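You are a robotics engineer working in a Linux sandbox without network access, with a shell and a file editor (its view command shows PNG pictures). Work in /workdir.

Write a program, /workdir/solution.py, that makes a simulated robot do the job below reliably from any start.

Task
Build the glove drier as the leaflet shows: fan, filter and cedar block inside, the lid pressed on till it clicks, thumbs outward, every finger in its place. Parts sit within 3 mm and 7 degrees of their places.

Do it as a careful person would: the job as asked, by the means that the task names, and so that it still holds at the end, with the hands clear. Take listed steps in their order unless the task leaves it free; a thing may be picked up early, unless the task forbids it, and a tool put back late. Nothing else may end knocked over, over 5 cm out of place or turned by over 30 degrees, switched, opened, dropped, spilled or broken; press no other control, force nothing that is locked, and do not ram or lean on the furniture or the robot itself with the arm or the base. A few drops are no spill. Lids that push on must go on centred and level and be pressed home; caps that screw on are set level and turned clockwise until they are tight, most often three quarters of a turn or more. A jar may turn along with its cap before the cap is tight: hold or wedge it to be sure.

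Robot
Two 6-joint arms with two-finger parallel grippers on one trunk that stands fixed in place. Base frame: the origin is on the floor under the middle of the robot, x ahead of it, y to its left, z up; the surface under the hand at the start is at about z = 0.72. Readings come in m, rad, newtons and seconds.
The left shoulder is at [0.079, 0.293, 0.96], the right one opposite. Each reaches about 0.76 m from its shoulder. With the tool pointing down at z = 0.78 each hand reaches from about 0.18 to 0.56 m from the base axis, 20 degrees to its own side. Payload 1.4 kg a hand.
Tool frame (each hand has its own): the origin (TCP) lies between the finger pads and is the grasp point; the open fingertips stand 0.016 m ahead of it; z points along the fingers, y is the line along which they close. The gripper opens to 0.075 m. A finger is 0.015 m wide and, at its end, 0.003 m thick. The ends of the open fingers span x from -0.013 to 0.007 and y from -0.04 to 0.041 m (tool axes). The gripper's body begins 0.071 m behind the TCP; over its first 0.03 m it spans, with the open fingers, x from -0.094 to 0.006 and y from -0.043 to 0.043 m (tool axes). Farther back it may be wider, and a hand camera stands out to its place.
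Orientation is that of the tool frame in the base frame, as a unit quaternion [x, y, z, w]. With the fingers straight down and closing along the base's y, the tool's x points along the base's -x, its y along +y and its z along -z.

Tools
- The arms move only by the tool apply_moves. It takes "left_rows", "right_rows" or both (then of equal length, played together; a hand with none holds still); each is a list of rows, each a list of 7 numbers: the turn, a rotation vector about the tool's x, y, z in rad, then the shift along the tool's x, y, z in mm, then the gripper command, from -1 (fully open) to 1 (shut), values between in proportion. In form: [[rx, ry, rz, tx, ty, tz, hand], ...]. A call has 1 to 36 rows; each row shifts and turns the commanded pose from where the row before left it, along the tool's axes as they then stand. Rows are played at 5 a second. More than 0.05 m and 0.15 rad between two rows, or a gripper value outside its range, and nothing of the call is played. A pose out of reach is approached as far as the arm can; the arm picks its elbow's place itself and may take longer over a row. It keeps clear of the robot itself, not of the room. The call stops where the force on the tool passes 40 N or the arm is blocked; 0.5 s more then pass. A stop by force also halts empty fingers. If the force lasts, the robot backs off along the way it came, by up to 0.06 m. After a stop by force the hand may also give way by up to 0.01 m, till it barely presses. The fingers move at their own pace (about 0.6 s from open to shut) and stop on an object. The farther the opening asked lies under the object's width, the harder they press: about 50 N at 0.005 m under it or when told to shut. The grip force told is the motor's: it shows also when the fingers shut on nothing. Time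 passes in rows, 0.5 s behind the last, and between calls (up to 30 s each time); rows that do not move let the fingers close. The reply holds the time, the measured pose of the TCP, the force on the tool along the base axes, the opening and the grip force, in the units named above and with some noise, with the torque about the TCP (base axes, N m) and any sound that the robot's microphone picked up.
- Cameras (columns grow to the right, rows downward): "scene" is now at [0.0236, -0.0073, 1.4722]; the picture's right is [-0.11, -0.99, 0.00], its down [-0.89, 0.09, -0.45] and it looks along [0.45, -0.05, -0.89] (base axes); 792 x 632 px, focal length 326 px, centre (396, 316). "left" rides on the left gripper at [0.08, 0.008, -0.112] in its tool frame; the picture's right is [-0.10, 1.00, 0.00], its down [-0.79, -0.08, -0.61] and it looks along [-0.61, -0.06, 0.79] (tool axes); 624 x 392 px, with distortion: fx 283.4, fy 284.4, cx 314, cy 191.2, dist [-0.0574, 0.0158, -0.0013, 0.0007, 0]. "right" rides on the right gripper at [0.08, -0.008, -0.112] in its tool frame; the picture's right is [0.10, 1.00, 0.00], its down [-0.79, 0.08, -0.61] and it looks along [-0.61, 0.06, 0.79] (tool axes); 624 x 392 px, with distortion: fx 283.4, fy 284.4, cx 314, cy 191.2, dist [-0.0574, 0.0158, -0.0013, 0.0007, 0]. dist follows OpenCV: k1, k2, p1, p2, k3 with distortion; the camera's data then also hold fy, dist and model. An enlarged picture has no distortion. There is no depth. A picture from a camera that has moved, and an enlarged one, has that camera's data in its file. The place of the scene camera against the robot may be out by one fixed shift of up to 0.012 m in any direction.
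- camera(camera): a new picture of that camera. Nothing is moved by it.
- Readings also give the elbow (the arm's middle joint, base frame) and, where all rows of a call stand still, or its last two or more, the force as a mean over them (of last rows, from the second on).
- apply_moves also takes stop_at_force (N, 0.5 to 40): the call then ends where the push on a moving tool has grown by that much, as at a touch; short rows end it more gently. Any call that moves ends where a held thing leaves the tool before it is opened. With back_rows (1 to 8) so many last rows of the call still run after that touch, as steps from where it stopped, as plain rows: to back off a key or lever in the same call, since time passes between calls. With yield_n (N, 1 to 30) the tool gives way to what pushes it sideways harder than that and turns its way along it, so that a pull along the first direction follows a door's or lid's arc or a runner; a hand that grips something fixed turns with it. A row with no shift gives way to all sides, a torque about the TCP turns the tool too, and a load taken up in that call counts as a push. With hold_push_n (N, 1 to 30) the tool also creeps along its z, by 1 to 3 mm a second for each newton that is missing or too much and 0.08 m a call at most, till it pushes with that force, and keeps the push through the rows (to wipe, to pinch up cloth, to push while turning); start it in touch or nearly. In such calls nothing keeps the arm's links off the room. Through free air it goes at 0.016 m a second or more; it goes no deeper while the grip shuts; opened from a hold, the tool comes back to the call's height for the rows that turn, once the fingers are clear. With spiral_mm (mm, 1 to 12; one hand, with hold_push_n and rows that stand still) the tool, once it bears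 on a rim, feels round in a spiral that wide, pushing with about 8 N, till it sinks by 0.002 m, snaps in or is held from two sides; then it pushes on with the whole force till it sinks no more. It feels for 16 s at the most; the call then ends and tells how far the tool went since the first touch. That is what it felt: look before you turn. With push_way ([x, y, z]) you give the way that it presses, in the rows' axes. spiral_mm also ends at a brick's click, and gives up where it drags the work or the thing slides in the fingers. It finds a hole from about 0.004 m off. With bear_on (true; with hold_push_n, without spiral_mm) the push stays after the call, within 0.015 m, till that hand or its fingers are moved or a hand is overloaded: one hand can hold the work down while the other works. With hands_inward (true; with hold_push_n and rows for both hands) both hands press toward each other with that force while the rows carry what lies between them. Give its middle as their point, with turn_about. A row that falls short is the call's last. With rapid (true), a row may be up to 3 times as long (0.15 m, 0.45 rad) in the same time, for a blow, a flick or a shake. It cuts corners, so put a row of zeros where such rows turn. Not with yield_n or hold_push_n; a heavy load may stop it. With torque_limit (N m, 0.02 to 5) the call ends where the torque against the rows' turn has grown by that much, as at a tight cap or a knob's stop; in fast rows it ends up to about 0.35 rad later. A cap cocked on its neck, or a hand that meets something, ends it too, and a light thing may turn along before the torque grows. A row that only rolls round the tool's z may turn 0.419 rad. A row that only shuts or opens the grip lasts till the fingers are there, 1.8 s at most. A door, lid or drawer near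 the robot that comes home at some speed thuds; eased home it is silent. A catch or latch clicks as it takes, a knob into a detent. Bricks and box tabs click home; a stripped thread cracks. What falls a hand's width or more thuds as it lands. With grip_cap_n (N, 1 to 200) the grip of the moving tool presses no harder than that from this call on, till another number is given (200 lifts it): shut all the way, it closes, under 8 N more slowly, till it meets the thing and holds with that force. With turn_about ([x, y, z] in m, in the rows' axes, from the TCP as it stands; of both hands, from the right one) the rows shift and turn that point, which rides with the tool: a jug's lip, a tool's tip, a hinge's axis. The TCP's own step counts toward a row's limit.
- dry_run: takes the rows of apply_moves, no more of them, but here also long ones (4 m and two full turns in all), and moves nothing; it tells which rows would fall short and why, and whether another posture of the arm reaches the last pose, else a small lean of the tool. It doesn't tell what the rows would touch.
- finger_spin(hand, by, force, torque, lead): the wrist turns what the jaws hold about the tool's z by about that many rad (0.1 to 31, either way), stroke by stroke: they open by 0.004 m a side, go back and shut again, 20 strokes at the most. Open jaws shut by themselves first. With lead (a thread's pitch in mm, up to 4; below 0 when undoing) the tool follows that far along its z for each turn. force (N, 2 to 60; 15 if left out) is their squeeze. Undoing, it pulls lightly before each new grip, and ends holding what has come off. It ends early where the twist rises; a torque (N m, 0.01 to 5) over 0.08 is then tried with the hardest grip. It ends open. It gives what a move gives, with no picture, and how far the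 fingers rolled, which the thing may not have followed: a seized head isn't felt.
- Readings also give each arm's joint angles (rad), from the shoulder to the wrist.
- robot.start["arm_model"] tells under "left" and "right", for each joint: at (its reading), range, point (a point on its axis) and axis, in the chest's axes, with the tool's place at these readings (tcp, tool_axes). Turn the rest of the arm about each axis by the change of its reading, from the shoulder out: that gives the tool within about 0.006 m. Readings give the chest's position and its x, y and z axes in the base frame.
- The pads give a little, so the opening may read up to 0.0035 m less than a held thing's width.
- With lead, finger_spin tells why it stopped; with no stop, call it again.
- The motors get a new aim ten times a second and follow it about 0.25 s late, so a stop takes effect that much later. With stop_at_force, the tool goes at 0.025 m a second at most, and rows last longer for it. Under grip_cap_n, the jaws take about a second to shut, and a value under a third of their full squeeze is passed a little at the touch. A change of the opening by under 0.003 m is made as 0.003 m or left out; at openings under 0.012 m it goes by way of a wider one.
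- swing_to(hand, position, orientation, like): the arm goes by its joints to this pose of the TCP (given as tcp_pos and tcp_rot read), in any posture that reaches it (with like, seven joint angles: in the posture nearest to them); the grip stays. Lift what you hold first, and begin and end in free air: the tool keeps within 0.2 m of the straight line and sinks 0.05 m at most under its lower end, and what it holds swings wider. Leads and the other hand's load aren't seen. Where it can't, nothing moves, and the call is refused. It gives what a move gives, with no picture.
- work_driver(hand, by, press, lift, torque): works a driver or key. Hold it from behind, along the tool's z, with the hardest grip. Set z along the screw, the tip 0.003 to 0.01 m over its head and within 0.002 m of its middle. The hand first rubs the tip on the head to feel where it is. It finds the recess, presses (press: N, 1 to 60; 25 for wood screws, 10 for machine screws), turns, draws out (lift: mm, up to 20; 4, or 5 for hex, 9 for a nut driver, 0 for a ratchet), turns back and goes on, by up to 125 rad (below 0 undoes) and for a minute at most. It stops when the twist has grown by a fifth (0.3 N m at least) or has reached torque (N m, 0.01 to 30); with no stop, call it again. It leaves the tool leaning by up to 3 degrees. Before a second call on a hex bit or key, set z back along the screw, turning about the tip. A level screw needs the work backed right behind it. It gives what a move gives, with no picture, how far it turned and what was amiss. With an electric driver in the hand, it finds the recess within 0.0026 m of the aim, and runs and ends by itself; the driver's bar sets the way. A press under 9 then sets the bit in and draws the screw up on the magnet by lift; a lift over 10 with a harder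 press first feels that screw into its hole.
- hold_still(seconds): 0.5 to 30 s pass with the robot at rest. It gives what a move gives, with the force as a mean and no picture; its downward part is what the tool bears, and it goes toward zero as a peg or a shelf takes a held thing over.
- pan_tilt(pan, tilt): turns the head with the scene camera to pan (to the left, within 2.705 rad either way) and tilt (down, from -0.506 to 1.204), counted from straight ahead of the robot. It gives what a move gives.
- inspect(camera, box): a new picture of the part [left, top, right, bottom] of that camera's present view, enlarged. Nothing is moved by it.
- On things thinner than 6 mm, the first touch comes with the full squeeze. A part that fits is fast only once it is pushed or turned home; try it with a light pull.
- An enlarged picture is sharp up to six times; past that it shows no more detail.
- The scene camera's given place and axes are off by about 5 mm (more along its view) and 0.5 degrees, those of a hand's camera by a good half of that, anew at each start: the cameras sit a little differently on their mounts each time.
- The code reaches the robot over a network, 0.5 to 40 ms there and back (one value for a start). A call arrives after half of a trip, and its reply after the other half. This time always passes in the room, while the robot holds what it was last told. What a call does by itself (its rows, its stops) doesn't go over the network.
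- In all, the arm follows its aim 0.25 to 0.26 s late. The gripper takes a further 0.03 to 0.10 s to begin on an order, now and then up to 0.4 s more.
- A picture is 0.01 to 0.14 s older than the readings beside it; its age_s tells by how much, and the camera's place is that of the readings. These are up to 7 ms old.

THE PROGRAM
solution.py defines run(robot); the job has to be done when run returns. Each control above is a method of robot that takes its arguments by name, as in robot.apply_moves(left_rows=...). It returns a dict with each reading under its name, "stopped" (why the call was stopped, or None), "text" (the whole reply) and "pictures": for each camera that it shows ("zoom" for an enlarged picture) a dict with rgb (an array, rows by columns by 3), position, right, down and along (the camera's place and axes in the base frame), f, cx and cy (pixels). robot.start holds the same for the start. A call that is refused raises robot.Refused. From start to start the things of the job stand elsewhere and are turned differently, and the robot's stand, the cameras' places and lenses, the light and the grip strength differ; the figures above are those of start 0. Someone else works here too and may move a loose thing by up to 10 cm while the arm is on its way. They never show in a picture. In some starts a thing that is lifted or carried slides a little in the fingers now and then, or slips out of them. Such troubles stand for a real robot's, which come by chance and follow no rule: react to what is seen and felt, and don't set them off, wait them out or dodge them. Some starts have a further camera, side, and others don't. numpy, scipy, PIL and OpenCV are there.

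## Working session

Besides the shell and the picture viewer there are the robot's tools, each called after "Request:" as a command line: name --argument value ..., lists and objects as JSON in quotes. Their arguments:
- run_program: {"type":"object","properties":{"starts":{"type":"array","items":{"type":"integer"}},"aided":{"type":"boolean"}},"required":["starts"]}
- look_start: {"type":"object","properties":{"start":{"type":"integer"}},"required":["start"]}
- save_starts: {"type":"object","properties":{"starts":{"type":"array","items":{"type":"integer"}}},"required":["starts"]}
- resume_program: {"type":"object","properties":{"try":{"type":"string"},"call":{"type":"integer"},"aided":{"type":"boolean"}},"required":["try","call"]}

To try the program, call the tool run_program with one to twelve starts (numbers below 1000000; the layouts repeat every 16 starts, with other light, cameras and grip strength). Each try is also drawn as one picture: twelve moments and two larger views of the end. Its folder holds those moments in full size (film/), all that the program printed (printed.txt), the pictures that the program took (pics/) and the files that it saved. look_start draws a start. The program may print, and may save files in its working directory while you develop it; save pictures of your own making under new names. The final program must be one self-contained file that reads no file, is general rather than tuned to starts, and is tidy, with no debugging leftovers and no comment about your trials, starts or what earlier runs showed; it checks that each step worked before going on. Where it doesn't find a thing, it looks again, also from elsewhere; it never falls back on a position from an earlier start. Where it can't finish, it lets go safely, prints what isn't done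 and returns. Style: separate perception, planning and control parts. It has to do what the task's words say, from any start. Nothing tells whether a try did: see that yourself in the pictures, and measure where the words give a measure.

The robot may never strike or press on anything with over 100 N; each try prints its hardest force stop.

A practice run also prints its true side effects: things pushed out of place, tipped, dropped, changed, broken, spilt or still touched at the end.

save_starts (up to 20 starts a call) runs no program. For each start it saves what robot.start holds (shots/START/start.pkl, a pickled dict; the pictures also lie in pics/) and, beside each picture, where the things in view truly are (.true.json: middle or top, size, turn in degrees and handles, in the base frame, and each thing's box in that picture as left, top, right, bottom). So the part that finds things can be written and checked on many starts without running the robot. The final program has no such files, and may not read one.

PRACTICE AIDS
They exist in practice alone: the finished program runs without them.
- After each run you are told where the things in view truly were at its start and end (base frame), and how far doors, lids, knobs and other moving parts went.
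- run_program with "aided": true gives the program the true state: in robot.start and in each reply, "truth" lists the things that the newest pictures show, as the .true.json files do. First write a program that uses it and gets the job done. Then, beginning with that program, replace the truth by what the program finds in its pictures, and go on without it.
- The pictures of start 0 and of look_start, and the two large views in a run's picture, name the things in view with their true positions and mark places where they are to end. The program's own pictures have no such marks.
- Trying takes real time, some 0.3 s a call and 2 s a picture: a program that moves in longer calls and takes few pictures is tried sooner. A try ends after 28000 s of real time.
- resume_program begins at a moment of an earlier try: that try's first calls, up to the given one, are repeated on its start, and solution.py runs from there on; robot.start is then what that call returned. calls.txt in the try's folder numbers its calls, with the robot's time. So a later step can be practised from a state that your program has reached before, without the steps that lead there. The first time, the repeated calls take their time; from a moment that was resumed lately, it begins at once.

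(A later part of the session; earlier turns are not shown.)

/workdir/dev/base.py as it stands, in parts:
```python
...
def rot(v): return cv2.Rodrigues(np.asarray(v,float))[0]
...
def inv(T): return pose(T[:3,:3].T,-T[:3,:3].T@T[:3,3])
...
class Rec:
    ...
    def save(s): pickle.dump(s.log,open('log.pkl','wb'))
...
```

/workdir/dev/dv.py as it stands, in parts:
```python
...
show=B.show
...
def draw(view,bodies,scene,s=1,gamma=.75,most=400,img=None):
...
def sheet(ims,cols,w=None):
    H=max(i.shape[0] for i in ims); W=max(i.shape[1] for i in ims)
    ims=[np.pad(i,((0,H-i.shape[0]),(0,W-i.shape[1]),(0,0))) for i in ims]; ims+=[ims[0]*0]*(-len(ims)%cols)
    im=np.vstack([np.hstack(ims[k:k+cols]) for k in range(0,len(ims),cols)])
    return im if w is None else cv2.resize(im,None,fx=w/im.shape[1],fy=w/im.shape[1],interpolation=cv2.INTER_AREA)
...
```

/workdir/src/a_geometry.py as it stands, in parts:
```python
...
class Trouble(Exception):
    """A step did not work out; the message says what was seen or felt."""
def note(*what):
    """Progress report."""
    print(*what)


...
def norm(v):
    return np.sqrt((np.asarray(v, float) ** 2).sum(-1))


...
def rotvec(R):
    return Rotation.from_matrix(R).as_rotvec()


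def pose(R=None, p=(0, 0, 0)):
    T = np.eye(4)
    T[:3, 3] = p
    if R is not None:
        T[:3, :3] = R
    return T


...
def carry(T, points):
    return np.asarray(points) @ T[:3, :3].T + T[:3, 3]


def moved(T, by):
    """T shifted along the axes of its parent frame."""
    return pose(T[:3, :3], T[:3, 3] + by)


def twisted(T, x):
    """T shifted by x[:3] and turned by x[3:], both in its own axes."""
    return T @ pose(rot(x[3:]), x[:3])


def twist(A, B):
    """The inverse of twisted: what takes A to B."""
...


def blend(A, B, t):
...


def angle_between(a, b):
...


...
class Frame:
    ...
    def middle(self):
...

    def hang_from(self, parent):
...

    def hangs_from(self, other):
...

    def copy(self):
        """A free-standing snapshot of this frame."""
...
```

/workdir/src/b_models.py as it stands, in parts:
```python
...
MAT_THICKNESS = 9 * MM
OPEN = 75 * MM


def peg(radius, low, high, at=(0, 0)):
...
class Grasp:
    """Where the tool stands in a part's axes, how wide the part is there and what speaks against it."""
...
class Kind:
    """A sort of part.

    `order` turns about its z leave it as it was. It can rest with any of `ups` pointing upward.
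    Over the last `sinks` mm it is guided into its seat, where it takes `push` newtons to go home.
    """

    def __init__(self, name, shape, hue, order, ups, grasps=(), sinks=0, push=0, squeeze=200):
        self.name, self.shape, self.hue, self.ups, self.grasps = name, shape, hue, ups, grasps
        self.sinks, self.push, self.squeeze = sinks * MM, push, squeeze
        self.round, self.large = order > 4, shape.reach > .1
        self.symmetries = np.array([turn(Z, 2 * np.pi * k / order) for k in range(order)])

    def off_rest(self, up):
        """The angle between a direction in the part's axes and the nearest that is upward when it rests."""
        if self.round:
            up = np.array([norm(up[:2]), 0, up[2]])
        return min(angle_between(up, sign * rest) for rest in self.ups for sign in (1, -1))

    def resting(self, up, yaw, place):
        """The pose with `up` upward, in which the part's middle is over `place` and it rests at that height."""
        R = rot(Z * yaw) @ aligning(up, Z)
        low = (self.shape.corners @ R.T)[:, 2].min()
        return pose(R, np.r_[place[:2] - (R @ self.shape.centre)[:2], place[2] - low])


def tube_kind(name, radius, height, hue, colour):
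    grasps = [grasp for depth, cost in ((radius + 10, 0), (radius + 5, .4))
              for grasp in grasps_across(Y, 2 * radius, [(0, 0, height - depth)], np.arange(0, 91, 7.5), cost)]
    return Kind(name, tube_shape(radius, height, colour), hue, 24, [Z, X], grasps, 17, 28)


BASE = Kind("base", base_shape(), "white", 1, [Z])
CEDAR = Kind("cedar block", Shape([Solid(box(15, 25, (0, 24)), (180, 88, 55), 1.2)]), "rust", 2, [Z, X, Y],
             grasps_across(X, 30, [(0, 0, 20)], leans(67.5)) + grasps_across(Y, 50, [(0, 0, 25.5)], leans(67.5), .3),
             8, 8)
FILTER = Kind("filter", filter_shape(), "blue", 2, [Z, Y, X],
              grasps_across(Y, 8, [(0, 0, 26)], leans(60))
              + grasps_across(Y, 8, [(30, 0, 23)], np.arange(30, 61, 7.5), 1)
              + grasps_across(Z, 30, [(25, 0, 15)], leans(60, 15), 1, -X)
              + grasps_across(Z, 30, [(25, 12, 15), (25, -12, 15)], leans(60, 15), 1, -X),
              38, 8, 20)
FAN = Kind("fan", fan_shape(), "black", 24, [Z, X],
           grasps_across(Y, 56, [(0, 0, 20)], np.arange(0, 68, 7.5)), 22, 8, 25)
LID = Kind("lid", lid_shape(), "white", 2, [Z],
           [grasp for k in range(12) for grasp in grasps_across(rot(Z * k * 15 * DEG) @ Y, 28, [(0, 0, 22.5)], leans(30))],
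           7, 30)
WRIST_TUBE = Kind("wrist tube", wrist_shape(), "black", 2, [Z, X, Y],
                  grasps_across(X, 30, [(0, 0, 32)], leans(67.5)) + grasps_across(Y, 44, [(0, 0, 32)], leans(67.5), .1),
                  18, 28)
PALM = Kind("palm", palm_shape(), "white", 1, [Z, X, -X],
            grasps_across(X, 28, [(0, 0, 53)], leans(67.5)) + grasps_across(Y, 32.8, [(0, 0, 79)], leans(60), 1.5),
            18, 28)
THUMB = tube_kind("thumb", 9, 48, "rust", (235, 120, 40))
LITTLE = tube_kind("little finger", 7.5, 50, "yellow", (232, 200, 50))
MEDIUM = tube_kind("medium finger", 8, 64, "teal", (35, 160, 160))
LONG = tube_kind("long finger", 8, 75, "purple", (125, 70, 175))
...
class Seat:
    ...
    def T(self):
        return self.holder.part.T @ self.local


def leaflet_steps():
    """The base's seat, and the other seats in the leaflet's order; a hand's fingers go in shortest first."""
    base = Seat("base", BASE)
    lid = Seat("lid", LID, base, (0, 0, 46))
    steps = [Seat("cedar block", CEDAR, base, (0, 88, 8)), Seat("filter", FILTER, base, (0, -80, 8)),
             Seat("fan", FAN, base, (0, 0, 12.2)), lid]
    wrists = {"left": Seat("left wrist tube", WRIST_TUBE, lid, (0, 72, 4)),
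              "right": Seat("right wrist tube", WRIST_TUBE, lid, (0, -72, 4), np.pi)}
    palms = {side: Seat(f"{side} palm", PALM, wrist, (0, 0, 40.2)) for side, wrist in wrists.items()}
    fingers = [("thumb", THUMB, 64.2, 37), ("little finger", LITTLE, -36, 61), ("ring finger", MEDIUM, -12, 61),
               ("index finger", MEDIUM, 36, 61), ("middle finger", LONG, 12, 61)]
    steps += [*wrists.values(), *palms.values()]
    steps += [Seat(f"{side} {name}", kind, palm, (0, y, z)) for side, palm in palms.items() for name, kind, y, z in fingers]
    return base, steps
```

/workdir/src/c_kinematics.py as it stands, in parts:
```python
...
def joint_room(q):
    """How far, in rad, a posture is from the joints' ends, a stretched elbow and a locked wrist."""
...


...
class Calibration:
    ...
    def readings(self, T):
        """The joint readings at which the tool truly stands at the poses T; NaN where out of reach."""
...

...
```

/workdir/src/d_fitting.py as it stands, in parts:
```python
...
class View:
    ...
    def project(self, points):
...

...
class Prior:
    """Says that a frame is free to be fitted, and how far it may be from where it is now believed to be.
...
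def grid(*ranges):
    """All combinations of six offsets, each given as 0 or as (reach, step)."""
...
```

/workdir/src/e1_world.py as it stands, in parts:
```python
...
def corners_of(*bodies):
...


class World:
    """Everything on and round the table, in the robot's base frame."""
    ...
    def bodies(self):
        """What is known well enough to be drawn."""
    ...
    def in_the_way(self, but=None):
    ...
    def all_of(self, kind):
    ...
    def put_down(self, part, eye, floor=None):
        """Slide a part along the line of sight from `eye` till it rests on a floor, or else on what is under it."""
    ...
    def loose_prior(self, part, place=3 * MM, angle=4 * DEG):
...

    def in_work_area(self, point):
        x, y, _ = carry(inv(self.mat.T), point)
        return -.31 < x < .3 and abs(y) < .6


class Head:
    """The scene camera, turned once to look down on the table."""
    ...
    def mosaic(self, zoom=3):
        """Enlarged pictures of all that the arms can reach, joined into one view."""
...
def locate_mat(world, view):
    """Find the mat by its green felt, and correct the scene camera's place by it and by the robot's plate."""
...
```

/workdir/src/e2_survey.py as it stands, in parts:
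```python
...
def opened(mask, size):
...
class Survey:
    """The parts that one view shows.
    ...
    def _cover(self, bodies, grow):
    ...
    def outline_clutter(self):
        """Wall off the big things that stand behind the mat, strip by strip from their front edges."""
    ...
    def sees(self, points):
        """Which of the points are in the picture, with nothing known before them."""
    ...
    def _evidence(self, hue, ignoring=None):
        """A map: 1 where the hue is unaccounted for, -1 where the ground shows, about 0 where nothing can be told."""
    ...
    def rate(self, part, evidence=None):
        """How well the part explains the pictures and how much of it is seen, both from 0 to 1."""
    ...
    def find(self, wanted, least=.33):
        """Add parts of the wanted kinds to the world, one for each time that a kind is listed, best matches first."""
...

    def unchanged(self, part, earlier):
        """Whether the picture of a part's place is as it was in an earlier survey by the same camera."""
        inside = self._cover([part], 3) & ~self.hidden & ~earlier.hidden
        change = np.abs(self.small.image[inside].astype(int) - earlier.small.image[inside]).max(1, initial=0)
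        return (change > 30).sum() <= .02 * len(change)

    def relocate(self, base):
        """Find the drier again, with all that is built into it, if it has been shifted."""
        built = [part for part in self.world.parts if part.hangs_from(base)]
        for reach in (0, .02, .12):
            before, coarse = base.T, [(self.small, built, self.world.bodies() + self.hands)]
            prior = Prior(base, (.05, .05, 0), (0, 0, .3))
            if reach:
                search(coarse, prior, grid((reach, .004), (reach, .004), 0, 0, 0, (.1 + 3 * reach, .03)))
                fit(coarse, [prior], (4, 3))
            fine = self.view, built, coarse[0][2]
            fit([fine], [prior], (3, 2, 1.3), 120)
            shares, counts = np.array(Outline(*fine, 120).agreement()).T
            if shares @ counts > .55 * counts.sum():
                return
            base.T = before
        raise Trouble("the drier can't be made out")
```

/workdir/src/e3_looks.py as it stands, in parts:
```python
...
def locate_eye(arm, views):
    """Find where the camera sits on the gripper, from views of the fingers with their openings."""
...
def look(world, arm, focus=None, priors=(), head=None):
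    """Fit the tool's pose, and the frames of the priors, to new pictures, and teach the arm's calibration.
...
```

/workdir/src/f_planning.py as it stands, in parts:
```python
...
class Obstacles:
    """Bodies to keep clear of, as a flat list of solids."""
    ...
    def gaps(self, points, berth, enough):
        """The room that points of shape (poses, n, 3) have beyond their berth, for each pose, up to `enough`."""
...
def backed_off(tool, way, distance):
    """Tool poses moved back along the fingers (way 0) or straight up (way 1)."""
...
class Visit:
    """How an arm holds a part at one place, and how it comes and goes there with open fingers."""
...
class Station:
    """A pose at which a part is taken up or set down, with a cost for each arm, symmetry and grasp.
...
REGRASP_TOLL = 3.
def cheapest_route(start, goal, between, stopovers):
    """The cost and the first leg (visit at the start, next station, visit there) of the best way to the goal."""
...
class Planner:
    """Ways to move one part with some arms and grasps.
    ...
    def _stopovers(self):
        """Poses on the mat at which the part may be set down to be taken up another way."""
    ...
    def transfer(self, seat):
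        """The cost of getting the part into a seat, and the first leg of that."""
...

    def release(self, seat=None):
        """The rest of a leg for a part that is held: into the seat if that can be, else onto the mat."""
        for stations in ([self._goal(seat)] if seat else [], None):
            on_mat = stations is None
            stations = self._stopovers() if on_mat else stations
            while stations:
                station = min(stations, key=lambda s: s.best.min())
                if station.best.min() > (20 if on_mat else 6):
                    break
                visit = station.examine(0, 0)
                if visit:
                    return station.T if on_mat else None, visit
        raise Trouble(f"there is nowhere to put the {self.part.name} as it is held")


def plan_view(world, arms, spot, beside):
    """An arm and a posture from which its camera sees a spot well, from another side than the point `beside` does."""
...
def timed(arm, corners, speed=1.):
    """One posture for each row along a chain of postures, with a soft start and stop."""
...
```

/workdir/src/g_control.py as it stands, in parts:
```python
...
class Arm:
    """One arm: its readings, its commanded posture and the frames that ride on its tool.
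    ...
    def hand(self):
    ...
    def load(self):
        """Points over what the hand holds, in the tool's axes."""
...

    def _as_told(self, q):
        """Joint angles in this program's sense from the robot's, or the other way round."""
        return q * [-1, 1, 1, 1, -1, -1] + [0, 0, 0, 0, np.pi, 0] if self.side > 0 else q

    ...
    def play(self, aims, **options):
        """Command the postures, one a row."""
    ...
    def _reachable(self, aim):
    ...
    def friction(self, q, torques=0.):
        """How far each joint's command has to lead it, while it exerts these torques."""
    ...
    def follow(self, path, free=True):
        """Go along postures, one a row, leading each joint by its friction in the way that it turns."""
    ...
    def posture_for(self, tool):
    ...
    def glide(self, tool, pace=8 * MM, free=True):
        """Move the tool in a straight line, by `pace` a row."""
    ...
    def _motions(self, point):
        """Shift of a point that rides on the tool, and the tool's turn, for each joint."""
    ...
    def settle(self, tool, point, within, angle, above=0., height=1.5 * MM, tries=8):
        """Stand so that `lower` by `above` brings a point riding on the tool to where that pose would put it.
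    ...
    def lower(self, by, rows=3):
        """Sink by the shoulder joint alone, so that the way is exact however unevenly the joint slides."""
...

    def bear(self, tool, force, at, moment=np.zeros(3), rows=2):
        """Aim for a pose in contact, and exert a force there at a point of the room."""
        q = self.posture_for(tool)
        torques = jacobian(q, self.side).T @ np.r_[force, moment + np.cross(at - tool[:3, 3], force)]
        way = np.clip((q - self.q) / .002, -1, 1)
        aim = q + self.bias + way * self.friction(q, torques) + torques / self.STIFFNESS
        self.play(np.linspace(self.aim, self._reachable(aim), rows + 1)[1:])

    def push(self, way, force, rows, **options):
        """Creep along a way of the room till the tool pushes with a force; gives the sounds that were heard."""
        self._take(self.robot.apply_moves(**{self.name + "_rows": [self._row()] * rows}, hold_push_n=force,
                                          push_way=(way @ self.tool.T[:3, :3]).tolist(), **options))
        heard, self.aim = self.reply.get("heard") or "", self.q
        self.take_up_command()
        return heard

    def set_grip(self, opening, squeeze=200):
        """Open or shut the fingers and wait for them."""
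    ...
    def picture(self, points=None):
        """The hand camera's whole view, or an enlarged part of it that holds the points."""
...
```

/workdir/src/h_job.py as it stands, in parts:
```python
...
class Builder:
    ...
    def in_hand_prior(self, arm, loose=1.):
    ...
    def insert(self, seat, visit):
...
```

```bash
cd /workdir; rm src/h_job.py; cat > src/h1_workplace.py <<'E'
# ======================================================================================
# The job: keeping track of things
# ======================================================================================

class Workplace:
    """The robot's arms and head with what they know of the table, where parts of the given kinds are to be found."""

    def __init__(self, robot, kinds):
        self.kinds, self.world, self.head = kinds, World(), Head(robot)
        self.arms = [Arm(robot, name) for name in SIDES]
        self.overview = None

    def obstacles(self, arm):
        others = [body for other in self.arms if other is not arm for body in other.hand() + other.limbs]
        return Obstacles(self.world.in_the_way(but=arm.held) + others)

    def travel(self, arm, q):
        """Take one arm to a posture, with the other out of its way."""
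        for other in self.arms:
            if other is not arm:
                self.park(other)
        arm.travel(q, self.obstacles(arm))

    def park(self, arm):
        if np.abs(arm.q - arm.rest).max() > .1:
            arm.travel(arm.rest, self.obstacles(arm))

    def missing(self):
        kinds = list(self.kinds)
        for part in self.world.parts:
            kinds.remove(part.kind)
        return kinds

    def _new_overview(self, view):
        return Survey(self.world, view, [body for arm in self.arms for body in arm.hand() + arm.limbs])

    def get_ready(self):
        """Clear the view, find the mat and the parts, and get to know the arms."""
        for arm in self.arms:
            arm.follow(timed(arm, [arm.q, arm.rest]))
        view = self.head.mosaic()
        locate_mat(self.world, view)
        self.overview = self._new_overview(view)
        self.overview.outline_clutter()
        self.overview.find([kind for kind in self.kinds if kind.large])
        self.overview.find(self.missing())
        for arm in self.arms:
            self._calibrate(arm)
        self._clear_doubts()

    def _calibrate(self, arm):
        """Learn where the camera sits on the gripper, and how the arm differs from its readings."""
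        postures = [arm.model.readings(pose(rot(-Y * lean) @ rot(Z * yaw * arm.side) @ DOWNWARD,
                                            carry(self.world.mat.T, (x, y * arm.side, z))))
                    for x, y, z, yaw, lean in [(-.1, .08, .17, -.3, .1), (-.04, .1, .19, -.5, .6),
                                               (-.09, .28, .15, 1., .1), (-.08, .2, .15, -1.3, .15)]]
        for k, q in enumerate(q for q in postures if joint_room(q) > .03):
            self.travel(arm, q)
            if k == 0:
                views = [(arm.picture(), arm.width)]
                arm.set_grip(25 * MM)
                views.append((arm.picture(carry(arm.tool.T, box(.02, .03, (-.04, .02)))), arm.width))
                locate_eye(arm, views)
                arm.set_grip(OPEN)
            look(self.world, arm)

    def survey(self, base):
        """Look over the table again; gives the parts that aren't where they were, which are forgotten."""
        for arm in self.arms:
            self.park(arm)
        earlier, self.overview = self.overview, self._new_overview(self.head.mosaic())
        self.overview.relocate(base)
        gone = [part for part in self.world.parts if part is not base and not self.overview.confirms(part, earlier)]
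        gone = [part for part in self.world.parts if any(part.hangs_from(other) for other in gone)]
        self.world.parts = [part for part in self.world.parts if part not in gone]
        return gone

    def find_missing(self):
        known = list(self.world.parts)
        self.overview.find(self.missing())
        for part in self.world.parts:
            part.doubtful |= part not in known
        self._clear_doubts()

    def _look_closer(self, spot, instead_of=None):
        """Look for what is missing about a spot, through a hand's camera; gives that survey."""
        arm, q = plan_view(self.world, self.arms, spot, self.overview.eye)
        self.travel(arm, q)
        look(self.world, arm)
        view = arm.picture(spot + box(.06, .06, .025) * (2.5 if instead_of and instead_of.kind.large else 1))
        view.frame = arm.eye.copy()
        if instead_of:
            self.world.parts.remove(instead_of)
        survey = Survey(self.world, view, arm.hand(), self.overview)
        survey.find(self.missing())
        return survey

    def _clear_doubts(self):
        """Look closer at doubtful parts, and then, while any is missing, at the likeliest places first."""
        spots = self.world.table_spots()
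        seen, checked = np.zeros(len(spots), bool), []
        for _ in range(60):
            doubtful = [part for part in self.world.parts if part.doubtful
                        and sum(norm(part.middle - spot) < .03 for spot in checked) < 2]
            if not doubtful and (seen.all() or not self.missing()):
                break
            if doubtful:
                spot = doubtful[0].middle
            else:
                promise = self.overview.promise(spots, self.missing()) * ~seen
                nearness = np.exp(-(norm(spots[:, None] - spots) / .04) ** 2)
                spot = spots[(nearness @ promise * ~seen).argmax()]
                seen |= norm(spots - spot) < .03
            checked.append(spot)
            try:
                seen |= self._look_closer(spot, *doubtful[:1]).sees(spots) & (norm(spots - spot) < .06)
            except Trouble as trouble:
                note(f"no closer look: {trouble}")
E
cat > src/h2_handling.py <<'E'
# ======================================================================================
# The job: taking parts up and putting them in their places
# ======================================================================================

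def drier_prior(base):
    return Prior(base, (MM, MM, .1 * MM), (.02 * DEG, .02 * DEG, .4 * DEG))


def strayed(part, grasp):
    """Whether a held part sits in the fingers so differently from a grasp that plans for it no longer hold."""
    off = twist(grasp.T, inv(part.local))
    return norm(off[:3]) > 3.5 * MM or norm(off[3:]) > 6 * DEG


def check_hold(arm):
    if arm.width < 3 * MM:
        raise Trouble(f"the {arm.held.name} has left the fingers")


def take_hold(place, part, visit):
    """Shut the fingers on a part, after making sure from close by where it is."""
    arm, grasp, world = visit.arm, visit.grasp, place.world
    part.T = part.T @ visit.symmetry
    planned, arm.opening = part.T, visit.opening

    def tool_at(distance):
        return backed_off(part.T @ grasp.T, visit.way, distance)

    def see(**leeway):
        before = part.T
        share, count = look(world, arm, corners_of(part), [world.loose_prior(part, **leeway)], place.head)[part]
        if share < .45 or count < 12:
            part.T, part.doubtful = before, True
            raise Trouble(f"the {part.name} isn't seen where it was")
        if norm(twist(planned, part.T) / np.repeat([8 * MM, 12 * DEG], 3)) > 1:
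            raise Trouble(f"the {part.name} stands otherwise than was thought")

    place.travel(arm, arm.posture_for(tool_at(visit.STAND_OFF)))
    see()
    arm.glide(tool_at(28 * MM))
    arm.settle(tool_at(28 * MM), np.zeros(3), 2 * MM, 2 * DEG, height=5 * MM, tries=3)
    see(place=1 * MM, angle=1.5 * DEG)
    arm.glide(tool_at(1 * MM), 6 * MM)
    arm.settle(tool_at(0), np.zeros(3), 1.2 * MM, 1.2 * DEG)
    miss = twist(tool_at(0), arm.tool.T)
    if norm(miss[:3]) > 6 * MM:
        raise Trouble(f"the hand stays {norm(miss[:3]) / MM:.0f} mm short of the {part.name}")
    arm.set_grip(0, part.kind.squeeze)
    if not -4.5 * MM < arm.width - grasp.width < 2.5 * MM:
        width, part.doubtful = arm.width, True
        arm.set_grip(visit.opening)
        raise Trouble(f"the fingers shut to {width / MM:.0f} mm on the {part.name}")
    off = twist(tool_at(0), arm.tool.T) * [1, 0, 1, 0, 1, 0]
    part.parent, part.local, arm.held = arm.tool, inv(twisted(grasp.T, off)), part


def lift(place, arm, height):
    arm.glide(moved(arm.tool.T, height * Z), 6 * MM)
    check_hold(arm)
    look(place.world, arm, corners_of(arm.held), [in_hand_prior(arm)], place.head)


def let_go(visit):
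    arm = visit.arm
    arm.held.hang_from(None)
    arm.held = None
    arm.set_grip(min(visit.opening, visit.grasp.width + 10 * MM))
    arm.glide(backed_off(arm.tool.T, visit.way, visit.STAND_OFF), 6 * MM)


class Placing:
    """Setting a held part down at the pose T on the mat."""

    def __init__(self, place, visit, T):
        self.place, self.visit, self.arm, self.part, self._T = place, visit, visit.arm, visit.arm.held, T
        self.kind, self.hover = self.part.kind, 20 * MM

    @property
    def T(self):
        return self._T

    def tool_at(self, gap, yaw=0.):
        """The tool's pose when the part is that far above its place, and turned by that much."""
        T = pose(rot(Z * yaw) @ self.T[:3, :3], self.T[:3, 3] + gap * Z)
        return T @ self.visit.symmetry @ inv(self.part.local)

    def see(self, loose):
        check_hold(self.arm)
        look(self.place.world, self.arm, corners_of(self.part), [in_hand_prior(self.arm, loose)], self.place.head)

    def approach(self):
        self.place.travel(self.arm, self.arm.posture_for(self.tool_at(self.hover)))
        self.see(1.)

    def finish(self):
        arm, part = self.arm, self.part
        arm.glide(self.tool_at(5 * MM), 4 * MM)
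        arm.settle(self.tool_at(3 * MM), part.local[:3, 3], 3 * MM, .8 * DEG)
        arm.glide(self.tool_at(-1.5 * MM), 2 * MM, False)
        let_go(self.visit)
        self.place.world.put_down(part, part.middle + Z)
        look(self.place.world, arm, corners_of(part), [self.place.world.loose_prior(part)], self.place.head)


class Fitting(Placing):
    """Putting a held part into its seat and pressing it home."""

    def __init__(self, place, visit, seat):
        super().__init__(place, visit, None)
        self.seat, self.hover = seat, self.kind.sinks + 15 * MM

    @property
    def T(self):
        return self.seat.T

    @property
    def gap(self):
        return self.seat.misfit(self.part)[1]

    def see(self, loose):
        """Look at the part and at what it goes onto; the latter has to be where it is thought to be."""
        check_hold(self.arm)
        holder, base = self.seat.holder.part, self.seat.base
        priors = [in_hand_prior(self.arm, loose), drier_prior(base)] + [Prior(holder, .3 * MM, .3 * DEG)] * (holder is not base)
        focus = np.vstack([corners_of(self.part), carry(self.T, box(.02, .02, (-.005, .02)))])
        found = look(self.place.world, self.arm, focus, priors, self.place.head)
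        shares, counts = np.array([found[part] for part in found if part.hangs_from(base)]).T
        if shares @ counts < .4 * counts.sum():
            raise Trouble("the drier isn't seen where it was")

    def line_up(self, yaw=0.):
        """Stand just above the seat's mouth, so that lowering leads into it."""
        arm, mouth, point = self.arm, self.kind.sinks, self.part.local[:3, 3]
        arm.glide(self.tool_at(mouth + 7 * MM, yaw), 3 * MM)
        arm.settle(self.tool_at(mouth, yaw), point, 1 * MM, .8 * DEG, 6 * MM, 3 * MM, 5)
        self.see(.4)
        arm.settle(self.tool_at(mouth, yaw), point, .8 * MM, .8 * DEG, 6 * MM, 3 * MM, 8)

    def enter(self):
        """Lower the part through the seat's mouth, feeling for that if it bears on the rim; tells whether it is in."""
        arm, mouth = self.arm, self.kind.sinks
        self.line_up()
        arm.lower(self.gap - mouth + 3 * MM)
        arm.lower(4 * MM)
        if self.gap > mouth - 3.5 * MM:
            arm.push(-Z, 10, 3, spiral_mm=4)
        self.see(.6)
        aside, gap, angle = self.seat.misfit(self.part)
        return aside < 2.5 * MM and gap < mouth - 2.5 * MM and angle < 5 * DEG

    def press(self):
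        """Push harder and harder till the part is seen to be home, or the lid is heard to click."""
        for force in self.kind.forces:
            heard = self.arm.push(-Z, force, 10)
            self.see(.6)
            aside, gap, _ = self.seat.misfit(self.part)
            if aside > 3 * MM or gap < -3 * MM:
                raise Trouble(f"the {self.seat.name} has gone past its seat")
            if heard or (gap < 1.2 * MM and force >= min(18, self.kind.push) and self.kind is not LID):
                return
        if self.kind is LID or gap > 2 * MM:
            raise Trouble(f"the {self.seat.name} doesn't go home")

    def finish(self):
        for _ in range(4):
            if self.seat.guides(self.part) or self.enter():
                break
            self.arm.glide(moved(self.arm.tool.T, (self.hover - self.gap) * Z), 4 * MM)
            self.see(2.)
            if strayed(self.part, self.visit.grasp):
                raise Trouble(f"the {self.seat.name} has shifted in the fingers")
        else:
            raise Trouble(f"the {self.seat.name} doesn't enter its seat")
        self.press()
        let_go(self.visit)
        self.check()

    def check(self):
        """With the hand clear, make sure that the part sits in its seat."""
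        part, seat = self.part, self.seat
        part.T = seat.T @ self.visit.symmetry
        part.hang_from(seat.holder.part)
        share, count = look(self.place.world, self.arm, corners_of(part),
                            [Prior(part, 1.5 * MM, 2 * DEG), drier_prior(seat.base)], self.place.head)[part]
        aside, gap, angle = seat.misfit(part)
        if share < .4 < count / 100 or aside > 2 * MM or abs(gap) > 2 * MM or angle > 4 * DEG:
            part.hang_from(None)
            part.doubtful = share < .5
            raise Trouble(f"the {seat.name} doesn't sit right")
        part.T = blend(seat.T, part.T @ inv(self.visit.symmetry), .5)
        seat.part = part


class Slotting(Fitting):
    """The filter has next to no play, neither between the base's walls nor between the ribs further down."""

    RIBS = 27.3 * MM

    def enter(self):
        """Go in between the walls askew, turn straight so that they centre the filter, and rock it into the slots."""
        arm, point = self.arm, self.part.local[:3, 3]
        askew = max((22 * DEG, -22 * DEG), key=lambda yaw: joint_room(arm.model.readings(self.tool_at(self.hover, yaw))))
        self.line_up(askew)
        arm.glide(self.tool_at(self.RIBS + 4.5 * MM, askew), 3 * MM)
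        arm.settle(self.tool_at(self.RIBS + 4.5 * MM, askew), point, 1 * MM, .8 * DEG, height=1 * MM)
        arm.glide(self.tool_at(self.RIBS + 4.5 * MM), 4 * MM, False)
        self.see(.6)
        arm.settle(self.tool_at(self.RIBS), point, 1 * MM, .6 * DEG, 3.5 * MM, 1.5 * MM, 4)
        arm.lower(self.gap - self.RIBS + 1 * MM)
        for swing in np.array([2, 3, 3, 4, 4]) * DEG:
            arm.rock(Z, point, swing)
            arm.lower(1 * MM, 1)
            self.see(1.)
            if self.gap < self.RIBS - 2.5 * MM and self.seat.misfit(self.part)[2] < 1.5 * DEG:
                return True
        return False
E
cat > src/h3_job.py <<'E'
# ======================================================================================
# The job: the leaflet, step by step
# ======================================================================================

class Builder:
    SETBACKS = 8

    def __init__(self, robot):
        self.foundation, self.steps = leaflet_steps()
        self.place = Workplace(robot, [seat.kind for seat in [self.foundation] + self.steps])
        self.world, self.arms = self.place.world, self.place.arms

    def left_to_do(self):
        return [seat for seat in self.steps if seat.part is None]

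    def loose_parts(self):
        return [part for part in self.world.parts if not part.hangs_from(self.foundation.part)]

    def build(self):
        self.place.get_ready()
        if not self.world.all_of(BASE):
            raise Trouble("the drier's base can't be found")
        self.foundation.part = self.world.all_of(BASE)[0]
        self.foundation.part.T = facing_as_in_leaflet(self.foundation.part.T)
        self.carry_on()

    def carry_on(self):
        goes = {seat: 0 for seat in self.steps}
        while True:
            self.take_stock()
            if not self.left_to_do():
                return
            seat = self.left_to_do()[0]
            goes[seat] += 1
            if goes[seat] > self.SETBACKS:
                raise Trouble(f"the {seat.name} couldn't be fitted")
            try:
                self.work_on(seat)
            except Trouble as trouble:
                note(f"{seat.name}: {trouble}")
                self.free_hands()

    def take_stock(self):
        """Check that everything, fitted or loose, is still where it was, and find again what isn't."""
        gone = self.place.survey(self.foundation.part)
        for part in gone:
            note(f"the {part.name} isn't where it was")
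        for seat in self.steps:
            if seat.part in gone:
                seat.part = None
        self.place.find_missing()

    def choose(self, seat):
        """The loose part that is best taken to a seat, and the first leg of its way there."""
        parts = [part for part in self.loose_parts() if part.kind is seat.kind]
        if not parts:
            raise Trouble("it can't be found")
        plans = []
        for part in sorted(parts, key=lambda part: -part.middle[1] - seat.guides(part)):
            cost, leg = Planner(self.world, part, self.arms, seat.kind.grasps).transfer(seat)
            plans.append((cost, part, leg))
            if cost < REGRASP_TOLL + 3:
                break
        _, part, leg = min(plans, key=lambda plan: plan[0])
        return (part, leg) if leg else self.make_room(part)

    def make_room(self, part):
        """A neighbour of a part that can't be got at, and a leg that takes it out of the way."""
        for other in sorted(self.loose_parts(), key=lambda other: norm(other.middle - part.middle)):
            if other is not part and norm(other.middle - part.middle) < other.shape.reach + .12:
                leg = Planner(self.world, other, self.arms, other.kind.grasps).aside()
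                if leg:
                    return other, leg
        raise Trouble("no hand can get at it")

    def work_on(self, seat):
        """Take a part to a seat, or to a place from which it can be taken there."""
        part, (visit, stop, next_visit) = self.choose(seat)
        arm = visit.arm
        attempted = part.T @ visit.symmetry @ visit.grasp.T
        try:
            take_hold(self.place, part, visit)
            if seat.guides(part) and part.kind.push > 10:
                visit.symmetry = seat.symmetry_of(part)
                return Fitting(self.place, visit, seat).finish()
            lift(self.place, arm, 25 * MM)
            placing = self.approach(next_visit, seat if stop is None else None, stop)
            attempted = placing.tool_at(0)
            placing.finish()
        except Trouble:
            arm.failures.append(attempted)
            raise

    def approach(self, visit, seat, stop):
        """Bring the held part over its seat or its stop; where it slides in the fingers, plan anew."""
        arm, part = visit.arm, visit.arm.held
        for _ in range(4):
            if strayed(part, visit.grasp):
                stop, visit = Planner(self.world, part, [arm], [arm.grasp()]).release(seat)
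            if stop is None:
                placing = (Slotting if part.kind is FILTER else Fitting)(self.place, visit, seat)
            else:
                placing = Placing(self.place, visit, stop)
            placing.approach()
            if not strayed(part, visit.grasp):
                return placing
        raise Trouble(f"the {part.name} keeps sliding in the fingers")

    def free_hands(self):
        """After trouble: back away, and set down what is still held."""
        for arm in self.arms:
            for last_try in (False, False, True):
                try:
                    self._free(arm, last_try)
                    break
                except Trouble as trouble:
                    note(f"freeing the {arm.name} hand: {trouble}")

    def _free(self, arm, at_once):
        part = arm.held
        if part:
            arm.set_grip(0, part.kind.squeeze)
        if part and (arm.width < 3 * MM or at_once):
            self.world.parts.remove(part)
            arm.held = part = None
            arm.set_grip(min(arm.width + 15 * MM, OPEN))
        if part is None:
            return arm.back_away()
        seats = [seat for seat in self.steps if seat.kind is part.kind and seat.holder.part and not seat.part]
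        if part.kind.push > 10 and any(seat.guides(part) for seat in seats):
            return let_go(Visit(arm, None, arm.grasp(), OPEN, 0))
        lift(self.place, arm, 30 * MM)
        stop, visit = Planner(self.world, part, [arm], [arm.grasp()]).release()
        self.approach(visit, None, stop).finish()


def run(robot):
    builder = Builder(robot)
    try:
        builder.build()
    except (Trouble, robot.Refused) as trouble:
        note(f"giving up: {trouble}")
        builder.free_hands()
    left = builder.left_to_do()
    note("not done: " + ", ".join(seat.name for seat in left) if left else "the glove drier is built")
E
python3 - <<'E'
def sub(f,a,b,n=1):
    s=open(f).read(); assert a in s,(f,a); open(f,'w').write(s.replace(a,b,n))
sub('src/h3_job.py','''        self.foundation.part.T = facing_as_in_leaflet(self.foundation.part.T)
''','')
b='src/b_models.py'
sub(b,'''        return self.holder.part.T @ self.local
''','''        return self.holder.part.T @ self.local

    @property
    def base(self):
        return self.holder.base if self.holder else self.part

    def symmetry_of(self, part):
        """The turn of the seat that brings it nearest to how a part stands."""
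        return max(self.kind.symmetries, key=lambda S: np.trace(inv(self.T @ S) @ part.T))

    def misfit(self, part):
        """How far a part is beside the seat, how far above it, and by what angle it is off."""
        D = inv(self.T @ self.symmetry_of(part)) @ part.T
        return norm(D[:2, 3]), D[2, 3], angle_between(D[:3, 2], Z) if self.kind.round else norm(rotvec(D[:3, :3]))

    def guides(self, part):
        """Whether a part is far enough in to need no more than a push."""
        aside, gap, angle = self.misfit(part)
        return part.kind is self.kind and aside < 2.5 * MM and angle < 5 * DEG and -3 * MM < gap < self.kind.sinks * .6
''')
sub(b,'''Over the last `sinks` mm it is guided into its seat, where it takes `push` newtons to go home.''','''Over the last `sinks` mm it is guided into its seat, where it is pushed with one of the `forces` after another.''')
sub(b,'grasps=(), sinks=0, push=0, squeeze=200):','grasps=(), sinks=0, forces=(5,), squeeze=200):')
sub(b,'self.sinks, self.push, self.squeeze = sinks * MM, push, squeeze','self.sinks, self.forces, self.push, self.squeeze = sinks * MM, forces, max(forces), squeeze')
sub(b,'grasps, 17, 28)','grasps, 17, PUSH_FIT)')
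sub(b,'             8, 8)','             8)')
sub(b,'38, 8, 20)','38)')
sub(b,'22, 8, 25)','22, squeeze=25)')
sub(b,'           7, 30)','           7, (16, 28, 30, 30))')
sub(b,'18, 28)','18, PUSH_FIT)',2)
sub(b,'OPEN = 75 * MM\n','OPEN = 75 * MM\nPUSH_FIT = (8, 18, 27)\n')
g='src/g_control.py'
sub(g,'''    def _as_told''','''    def grasp(self):
        """How the hand now holds its part."""
        return Grasp(inv(self.held.local), self.width + MM, 0.)

    def _as_told''')
s=open(g).read()
a=s.index('    def bear('); c=s.index('    def push(')
s=s[:a]+'''    def rock(self, axis, point, angle):
        """Turn to and fro about an axis of the room through a point riding on the tool, keeping up what it presses with."""
        step = np.linalg.solve(self._motions(point), np.r_[0, 0, 0, axis * angle])
        step += np.sign(step) * self.friction(self.q) * [0, 0, 0, 0, 0, 1]
        self.play(self._reachable(self.aim + np.outer([.4, .7, 1, .6, .2, -.2, -.6, -1, -.6, -.2, 0], step)))

    def back_away(self):
        """Draw the empty hand back, unless it is parked."""
        for way in (0, 1) if np.abs(self.q - self.rest).max() > .1 else ():
            tool = backed_off(self.tool.T, way, 40 * MM)
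            if joint_room(self.model.readings(tool)) > 0:
                return self.glide(tool)

'''+s[c:]
open(g,'w').write(s)
sub('src/f_planning.py','''    def release(self''','''    def aside(self):
        """The best leg to any free place on the mat."""
        start = Station(self, self.part.T, 25 * MM)
        far = [station for station in self._stopovers() if norm(station.T[:3, 3] - self.part.middle) > .12]
        far = sorted(far, key=lambda station: (station.best + start.best).min())[:8]
        _, leg = min([(np.inf, None)] + [cheapest_route(start, station, [], 0) for station in far], key=lambda r: r[0])
        return leg and (leg[0], leg[1].T, leg[2])

    def release(self''')
sub('src/e1_world.py','''    def in_work_area''','''    def table_spots(self):
        """Points a little above the table, all over where parts may be."""
        spots = carry(self.mat.T, grid((.24, .03), (.57, .03), 0, 0, 0, 0)[:, :3] + (-.02, 0, 6 * MM))
        return spots[Obstacles(self.clutter + [self.trunk]).gaps(spots[:, None], 0., .01) > 0]

    def in_work_area''')
e='src/e2_survey.py'
s=open(e).read()
a=s.index('    def unchanged('); c=s.index('    def relocate(')
s=s[:a]+'''    def promise(self, points, kinds):
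        """For points on the table, how likely it is that a part of these kinds is there without having been found."""
        unexplained = np.max([opened(self._evidence(kind.hue) == 1, 3) for kind in kinds], 0).astype(np.float32)
        nearby = cv2.remap(cv2.blur(unexplained, (17, 17)), self.small.project(points)[None].astype(np.float32), None, 0)[0]
        covered = Obstacles(self.world.parts).gaps(points[:, None], 0., .01) < 0
        return np.where(covered, 0, 1 + 20 * ~self.sees(points) + 300 * nearby)

    def confirms(self, part, earlier):
        """Whether a part is where it is thought to be, for all that this and an earlier view by the same camera show."""
        inside = self._cover([part], 3) & ~self.hidden & ~earlier.hidden
        change = np.abs(self.small.image[inside].astype(int) - earlier.small.image[inside]).max(1, initial=0)
        if (change > 30).sum() <= .02 * len(change) and not part.doubtful:
            return True
        rating, seen = self.rate(part)
        return rating > .35 or seen < .3

'''+s[c:]
open(e,'w').write(s)
E
cat > dev/shim.py <<'E'
# dev harness: logging, overlay pictures, checkpoints
import sys; sys.path.insert(0,'/workdir/dev')
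import dv,os,traceback
from dv import *
LOG=open('log.txt','a',buffering=1); RB=[None]
def log(*a): print(*a,file=LOG)
def clock(): return RB[0].last.get('clock',0)
def note2(*a): log(f'!! t={clock():.0f}',*a); print(*a)
dv.note=note2
TK={'glove drier lid':LID,'glove drier base':BASE,'fan wheel':FAN,'air filter':FILTER,'cedar block':CEDAR,'wrist tube':WRIST_TUBE,'drier palm':PALM,'little finger tube':LITTLE,'medium finger tube':MEDIUM,'long finger tube':LONG,'thumb tube':THUMB}
PICS=[]; N=[0]; CUR=[None]
def wrap(owner,name):
    def deco(f):
        old=getattr(owner,name); setattr(owner,name,lambda *a,**k:f(old,*a,**k))
    return deco
def r1(v,k=1000): return '['+' '.join(f'{x*k:.1f}' for x in np.atleast_1d(v))+']'
@wrap(Arm,'picture')
def _(old,*a): v=old(*a); PICS.append(v); return v
@wrap(Head,'picture')
def _(old,*a): v=old(*a); PICS.append(v); return v
def vs_truth(p):
    tru=RB[0].last.get('truth'); c=[t for t in tru or [] if TK.get(t['name']) is getattr(p,'kind',0)]
    if not c: return ''
    t=min(c,key=lambda t:norm(t['centre']-p.middle))
    return f"e-t{r1(p.middle-t['centre'])} y{t.get('yaw')} t{t.get('tilt',0)}" if norm(t['centre']-p.middle)<.05 else ''
def state():
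    f=CUR[0]
    if f is None or f.arm.held is not f.part: return ''
    D=inv(f.T)@f.part.T@inv(f.visit.symmetry); return f"p{r1(D[:3,3])} r{r1(rotvec(D[:3,:3]),1/DEG)}"
@wrap(dv,'look')
def _(old,world,arm,focus=None,priors=(),head=None):
    PICS.clear(); T0=arm.tool.T; p=priors[0].frame if priors else None; L0=p and p.local; r=old(world,arm,focus,priors,head); N[0]+=1
    os.makedirs('ov',exist_ok=True); tr=[world.mat]+world.parts
    ims=[draw(v,tr,world.bodies()+arm.hand()+arm.limbs,most=160) for v in PICS]; show(sheet([cv2.resize(i,None,fx=388/i.shape[0],fy=388/i.shape[0],interpolation=cv2.INTER_AREA) for i in ims],3),f'ov/{N[0]:03d}.jpg')
    a=np.array(list(r.values())); d=twist(T0,arm.tool.T)
    log(f'   [{N[0]}] tool {norm(d[:3])*1e3:.1f}/{norm(d[3:])/DEG:.1f} ag {a[:,0]@a[:,1]/a[:,1].sum():.2f}',*([f'{r[p][0]:.2f}/{r[p][1]:.0f} d {norm(twist(L0,p.local)[:3])*1e3:.1f}/{norm(twist(L0,p.local)[3:])/DEG:.1f}',state(),vs_truth(p)] if p else []))
    return r
@wrap(Placing,'approach')
def _(old,s): CUR[0]=s; return old(s)
@wrap(Arm,'push')
def _(old,s,way,force,rows,**k):
    before=state(); n=len(RB[0].log); r=old(s,way,force,rows,**k); rep=RB[0].log[n][2]
    log('  ','spiral' if k else 'push',force,before,'->',state(),rep[s.name+'_wrist_force'],r,(rep['stopped'] or '')[:50] if k and 'sank' not in (rep['stopped'] or '') else ''); return r
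@wrap(Builder,'choose')
def _(old,s,seat):
    t=time.process_time(); part,leg=old(s,seat); g=leg[0].grasp.T
    log(f'== {seat.name} t={clock():.0f} {part.name}@{r1(part.middle)} {leg[0].arm.name} z{r1(g[:3,2],1)} y{r1(g[:3,1],1)}','' if leg[1] is None else 'STOP'+r1(leg[1][:3,3])+r1(leg[1][2,:3],1),f'cpu {time.process_time()-t:.0f}'); return part,leg
@wrap(Fitting,'check')
def _(old,s):
    T=s.seat.T
    try: old(s)
    finally: log('   seated',r1(np.array(s.seat.misfit(s.part))*[1,1,1e-3/DEG]*(2 if s.seat.part else 1)))
@wrap(Workplace,'_look_closer')
def _(old,s,spot,instead=None):
    known=list(s.world.parts); r=old(s,spot,instead); new=[p for p in s.world.parts if p not in known]
    log('  closer',r1(spot),instead and instead.name,'->',*[f'{p.name}{"?"*int(p.doubtful)} {p.merit:.2f} {r1(p.middle)} tilt {np.arccos(p.T[2,2])/DEG:.0f} {vs_truth(p)}' for p in new])
    show(draw(r.view,s.world.parts,s.world.bodies(),most=160),f'ov/{N[0]:03d}c.jpg'); return r
@wrap(Survey,'confirms')
def _(old,s,part,earlier):
    r=old(s,part,earlier); ra,se=s.rate(part)
    if not r or (ra<.5 and se>.3): log('  confirms',part.name,r,round(ra,2),round(se,2))
    return r
@wrap(Builder,'take_stock')
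def _(old,s):
    CUR[0]=None; k=len(s.steps)-len(s.left_to_do())
    if k!=getattr(s,'ck',-1): s.ck=k; checkpoint(s,RB[0],k)
    if k>=STOP[0]: raise Done()
    try: old(s)
    finally:
        o=s.place.overview; px=o.view.project(carry(s.world.mat.T,box((-.3,.26),.62,(0,0)))); lo=np.maximum(px.min(0),0).astype(int); hi=px.max(0).astype(int)
        show(draw(o.view,s.world.parts,s.world.bodies(),gamma=1,most=100)[lo[1]:hi[1],lo[0]:hi[0]],f'ov/{N[0]:03d}s.jpg')
@wrap(Builder,'free_hands')
def _(old,s):
    TROUBLES[0]-=1
    if TROUBLES[0]<0: raise Done()
    old(s)
STOP=[99]; TROUBLES=[99]
class Done(Exception): pass
def checkpoint(b,rb,tag):
    class P(pickle.Pickler):
        def persistent_id(s,o):
            if o is rb: return 'robot'
            if isinstance(o,View): o._blurred={}
            if isinstance(o,(Kind,Shape)):
                for k,v in vars(dv).items():
                    if v is o: return 'g:'+k
                    if isinstance(v,Kind) and v.shape is o: return 's:'+k
    with open(f'ck_{tag}.pkl','wb') as f: P(f).dump((b,rb.first,rb.offset+len(rb.log)-1))
    print(tag,rb.offset+len(rb.log)-1,file=open('ck.txt','a'))
def restore(rb,path):
    class U(pickle.Unpickler):
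        def persistent_load(s,p): return rb if p=='robot' else getattr(dv,p[2:]) if p[0]=='g' else getattr(dv,p[2:]).shape
    b,first,call=U(open(path,'rb')).load()
    if rb: rb.start=rb.first=first; rb.offset=call
    return b
def main(robot,resume=None,stop=99,troubles=99,then=None):
    rb=RB[0]=B.Rec(robot); rb.first=robot.start; rb.offset=0; STOP[0]=stop; TROUBLES[0]=troubles; t=time.time()
    try:
        if resume:
            b=restore(rb,'/workdir/runs/'+resume); os.makedirs('ov',exist_ok=True)
            then(b) if then else b.carry_on()
        else: dv.run(rb)
    except Done: pass
    except Exception: log(traceback.format_exc()); print(traceback.format_exc()[-500:])
    log(f'END t={clock():.0f} real {time.time()-t:.0f} cpu {time.process_time():.0f}'); rb.save()
E
cat > dev/mk.sh <<'E'
#!/bin/bash
# dev solution: mk.sh "resume=...,stop=..."
printf "import sys; sys.path.insert(0,'/workdir/dev')\nfrom shim import *\ndef run(robot): main(robot,$1)\n" > /workdir/solution.py
E
chmod +x dev/mk.sh; dev/mk.sh "troubles=0"; cd /tmp && python3 -c "
import sys; sys.path.insert(0,'/workdir/dev')
import shim"; cd /workdir
```

```text
(no output)
```

Request:
run_program --starts '[0]' --aided true

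```text
start 0: the program ran to its end; ended at 198 s after 141 calls; force stops 0; side effects: none; picture: runs/020_start0/film.png
truly, at the start (base frame, m): glove drier base middle [0.47, 0.0, 0.752], turned -90.0 degrees; fan wheel middle [0.417, 0.377, 0.741], turned 118.0 degrees; air filter middle [0.407, -0.45, 0.743], turned -176.0 degrees; cedar block middle [0.262, -0.438, 0.741], turned -174.0 degrees; wrist tube middle [0.248, 0.256, 0.758], turned 47.0 degrees; drier palm middle [0.303, 0.202, 0.768], turned 180.0 degrees; little finger tube middle [0.615, 0.081, 0.745], turned -97.0 degrees; medium finger tube middle [0.33, 0.286, 0.761], turned 118.0 degrees; long finger tube middle [0.525, 0.195, 0.766], turned -90.0 degrees; medium finger tube middle [0.589, -0.013, 0.752], turned 60.0 degrees; thumb tube middle [0.302, 0.339, 0.753], turned 152.0 degrees; wrist tube middle [0.254, -0.376, 0.758], turned 45.0 degrees; drier palm middle [0.392, -0.288, 0.768], turned 68.0 degrees; little finger tube middle [0.422, -0.165, 0.754], turned 26.0 degrees; medium finger tube middle [0.575, 0.128, 0.761], turned -97.0 degrees; long finger tube middle [0.525, -0.395, 0.766], turned -90.0 degrees
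truly, at the end (base frame, m): glove drier base middle [0.47, 0.0, 0.752], turned -90.0 degrees; fan wheel middle [0.417, 0.377, 0.741], turned 118.0 degrees; air filter middle [0.407, -0.45, 0.743], turned -176.0 degrees; cedar block middle [0.262, -0.438, 0.741], turned -174.0 degrees; wrist tube middle [0.248, 0.256, 0.758], turned 47.0 degrees; drier palm middle [0.303, 0.202, 0.768], turned 180.0 degrees; little finger tube middle [0.615, 0.081, 0.745], turned -97.0 degrees; medium finger tube middle [0.33, 0.286, 0.761], turned 118.0 degrees; long finger tube middle [0.525, 0.195, 0.766], turned -90.0 degrees; medium finger tube middle [0.589, -0.013, 0.752], turned 60.0 degrees; thumb tube middle [0.302, 0.339, 0.753], turned 152.0 degrees; wrist tube middle [0.254, -0.376, 0.758], turned 45.0 degrees; drier palm middle [0.392, -0.288, 0.768], turned 68.0 degrees; little finger tube middle [0.422, -0.165, 0.754], turned 26.0 degrees; medium finger tube middle [0.575, 0.128, 0.761], turned -97.0 degrees; long finger tube middle [0.525, -0.395, 0.766], turned -90.0 degrees
no closer look: no hand can look there
cedar block: the cedar block isn't seen where it was
```

```bash
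cd /workdir/runs/020_start0; cut -c1-200 log.txt; ls ov
```

```text
   [1] tool 4.8/1.1 ag 0.92
   [2] tool 2.2/0.5 ag 0.92
   [3] tool 2.1/0.7 ag 0.90
   [4] tool 1.1/0.4 ag 0.83
   [5] tool 14.1/3.0 ag 0.91
   [6] tool 1.9/0.6 ag 0.95
   [7] tool 1.1/0.6 ag 0.88
   [8] tool 1.2/0.3 ag 0.88
   [9] tool 1.3/0.3 ag 0.82
  closer [262.8 -445.0 741.0] cedar block -> cedar block? 0.44 [262.8 -445.0 741.0] tilt 0 e-t[0.8 -7.0 -0.0] y-174.0 t0
   [10] tool 0.2/0.1 ag 0.85
  closer [618.6 75.6 745.0] little finger -> little finger 0.84 [614.9 75.2 745.0] tilt 0 e-t[-0.1 -5.8 -0.0] y-97.0 t0
   [11] tool 1.5/0.2 ag 0.83
  closer [575.0 122.2 761.0] medium finger -> medium finger 0.75 [574.8 122.1 761.0] tilt 0 e-t[-0.2 -5.9 -0.0] y-97.0 t0
   [12] tool 1.6/0.4 ag 0.78
  closer [406.6 -455.8 743.2] filter -> filter? 0.66 [407.5 -456.8 743.2] tilt 9 e-t[0.5 -6.8 0.2] y-176.0 t9
   [13] tool 0.7/0.2 ag 0.80
  closer [262.8 -445.0 741.0] cedar block -> cedar block? 0.44 [262.8 -445.0 741.0] tilt 0 e-t[0.8 -7.0 -0.0] y-174.0 t0
   [14] tool 1.1/0.3 ag 0.74
  closer [407.5 -456.8 743.2] filter ->
   [15] tool 0.8/0.2 ag 0.78
  closer [421.0 -516.4 735.0] None ->
   [16] tool 1.2/0.2 ag 0.88
  closer [539.8 -36.1 735.0] None ->
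   [17] tool 0.3/0.3 ag 0.87
  closer [420.5 -306.4 735.0] None -> filter 0.74 [408.0 -457.2 741.9] tilt 9 e-t[1.0 -7.2 -1.1] y-176.0 t9
   [18] tool 0.3/0.1 ag 0.81
  closer [262.8 -445.0 741.0] cedar block ->
   [19] tool 0.9/0.2 ag 0.67
  closer [211.1 -546.9 735.0] None ->
   [20] tool 0.7/0.1 ag 0.90
  closer [539.7 23.9 735.0] None ->
   [21] tool 1.6/0.2 ag 0.81
  closer [420.9 -456.4 735.0] None ->
   [22] tool 0.6/0.2 ag 0.86
  closer [420.5 -306.4 735.0] None ->
   [23] tool 1.4/0.3 ag 0.86
  closer [239.5 113.1 735.0] None ->
   [24] tool 0.1/0.2 ag 0.84
  closer [540.0 -96.1 735.0] None ->
   [25] tool 2.6/0.3 ag 0.79
  closer [208.5 533.1 735.0] None ->
   [26] tool 0.8/0.3 ag 0.65
  closer [269.1 263.2 735.0] None ->
   [27] tool 0.8/0.2 ag 0.85
  closer [389.3 203.5 735.0] None ->
!! t=172 no closer look: no hand can look there
   [28] tool 0.3/0.2 ag 0.82
  closer [360.6 -366.6 735.0] None -> cedar block 0.83 [262.7 -445.2 741.0] tilt 0 e-t[0.7 -7.2 -0.0] y-174.0 t0
== cedar block t=183 cedar block@[262.7 -445.2 741.0] right z[0.6 0.0 -0.8] y[0.0 1.0 0.0]  cpu 1
   [29] tool 1.8/0.3 ag 0.79 1.00/14 d 0.7/0.3  e-t[1.2 -6.6 -0.0] y-174.0 t0
   [30] tool 0.4/0.1 ag 0.75 0.00/0 d 0.7/0.2  e-t[1.8 -6.5 -0.0] y-174.0 t0
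!! t=198 cedar block: the cedar block isn't seen where it was
END t=198 real 168 cpu 28
001.jpg
002.jpg
003.jpg
004.jpg
005.jpg
006.jpg
007.jpg
008.jpg
009.jpg
009c.jpg
010.jpg
010c.jpg
011.jpg
011c.jpg
012.jpg
012c.jpg
013.jpg
013c.jpg
014.jpg
014c.jpg
015.jpg
015c.jpg
016.jpg
016c.jpg
017.jpg
017c.jpg
018.jpg
018c.jpg
019.jpg
019c.jpg
020.jpg
020c.jpg
021.jpg
021c.jpg
022.jpg
022c.jpg
023.jpg
023c.jpg
024.jpg
024c.jpg
025.jpg
025c.jpg
026.jpg
026c.jpg
027.jpg
027c.jpg
028.jpg
028c.jpg
028s.jpg
029.jpg
030.jpg
```

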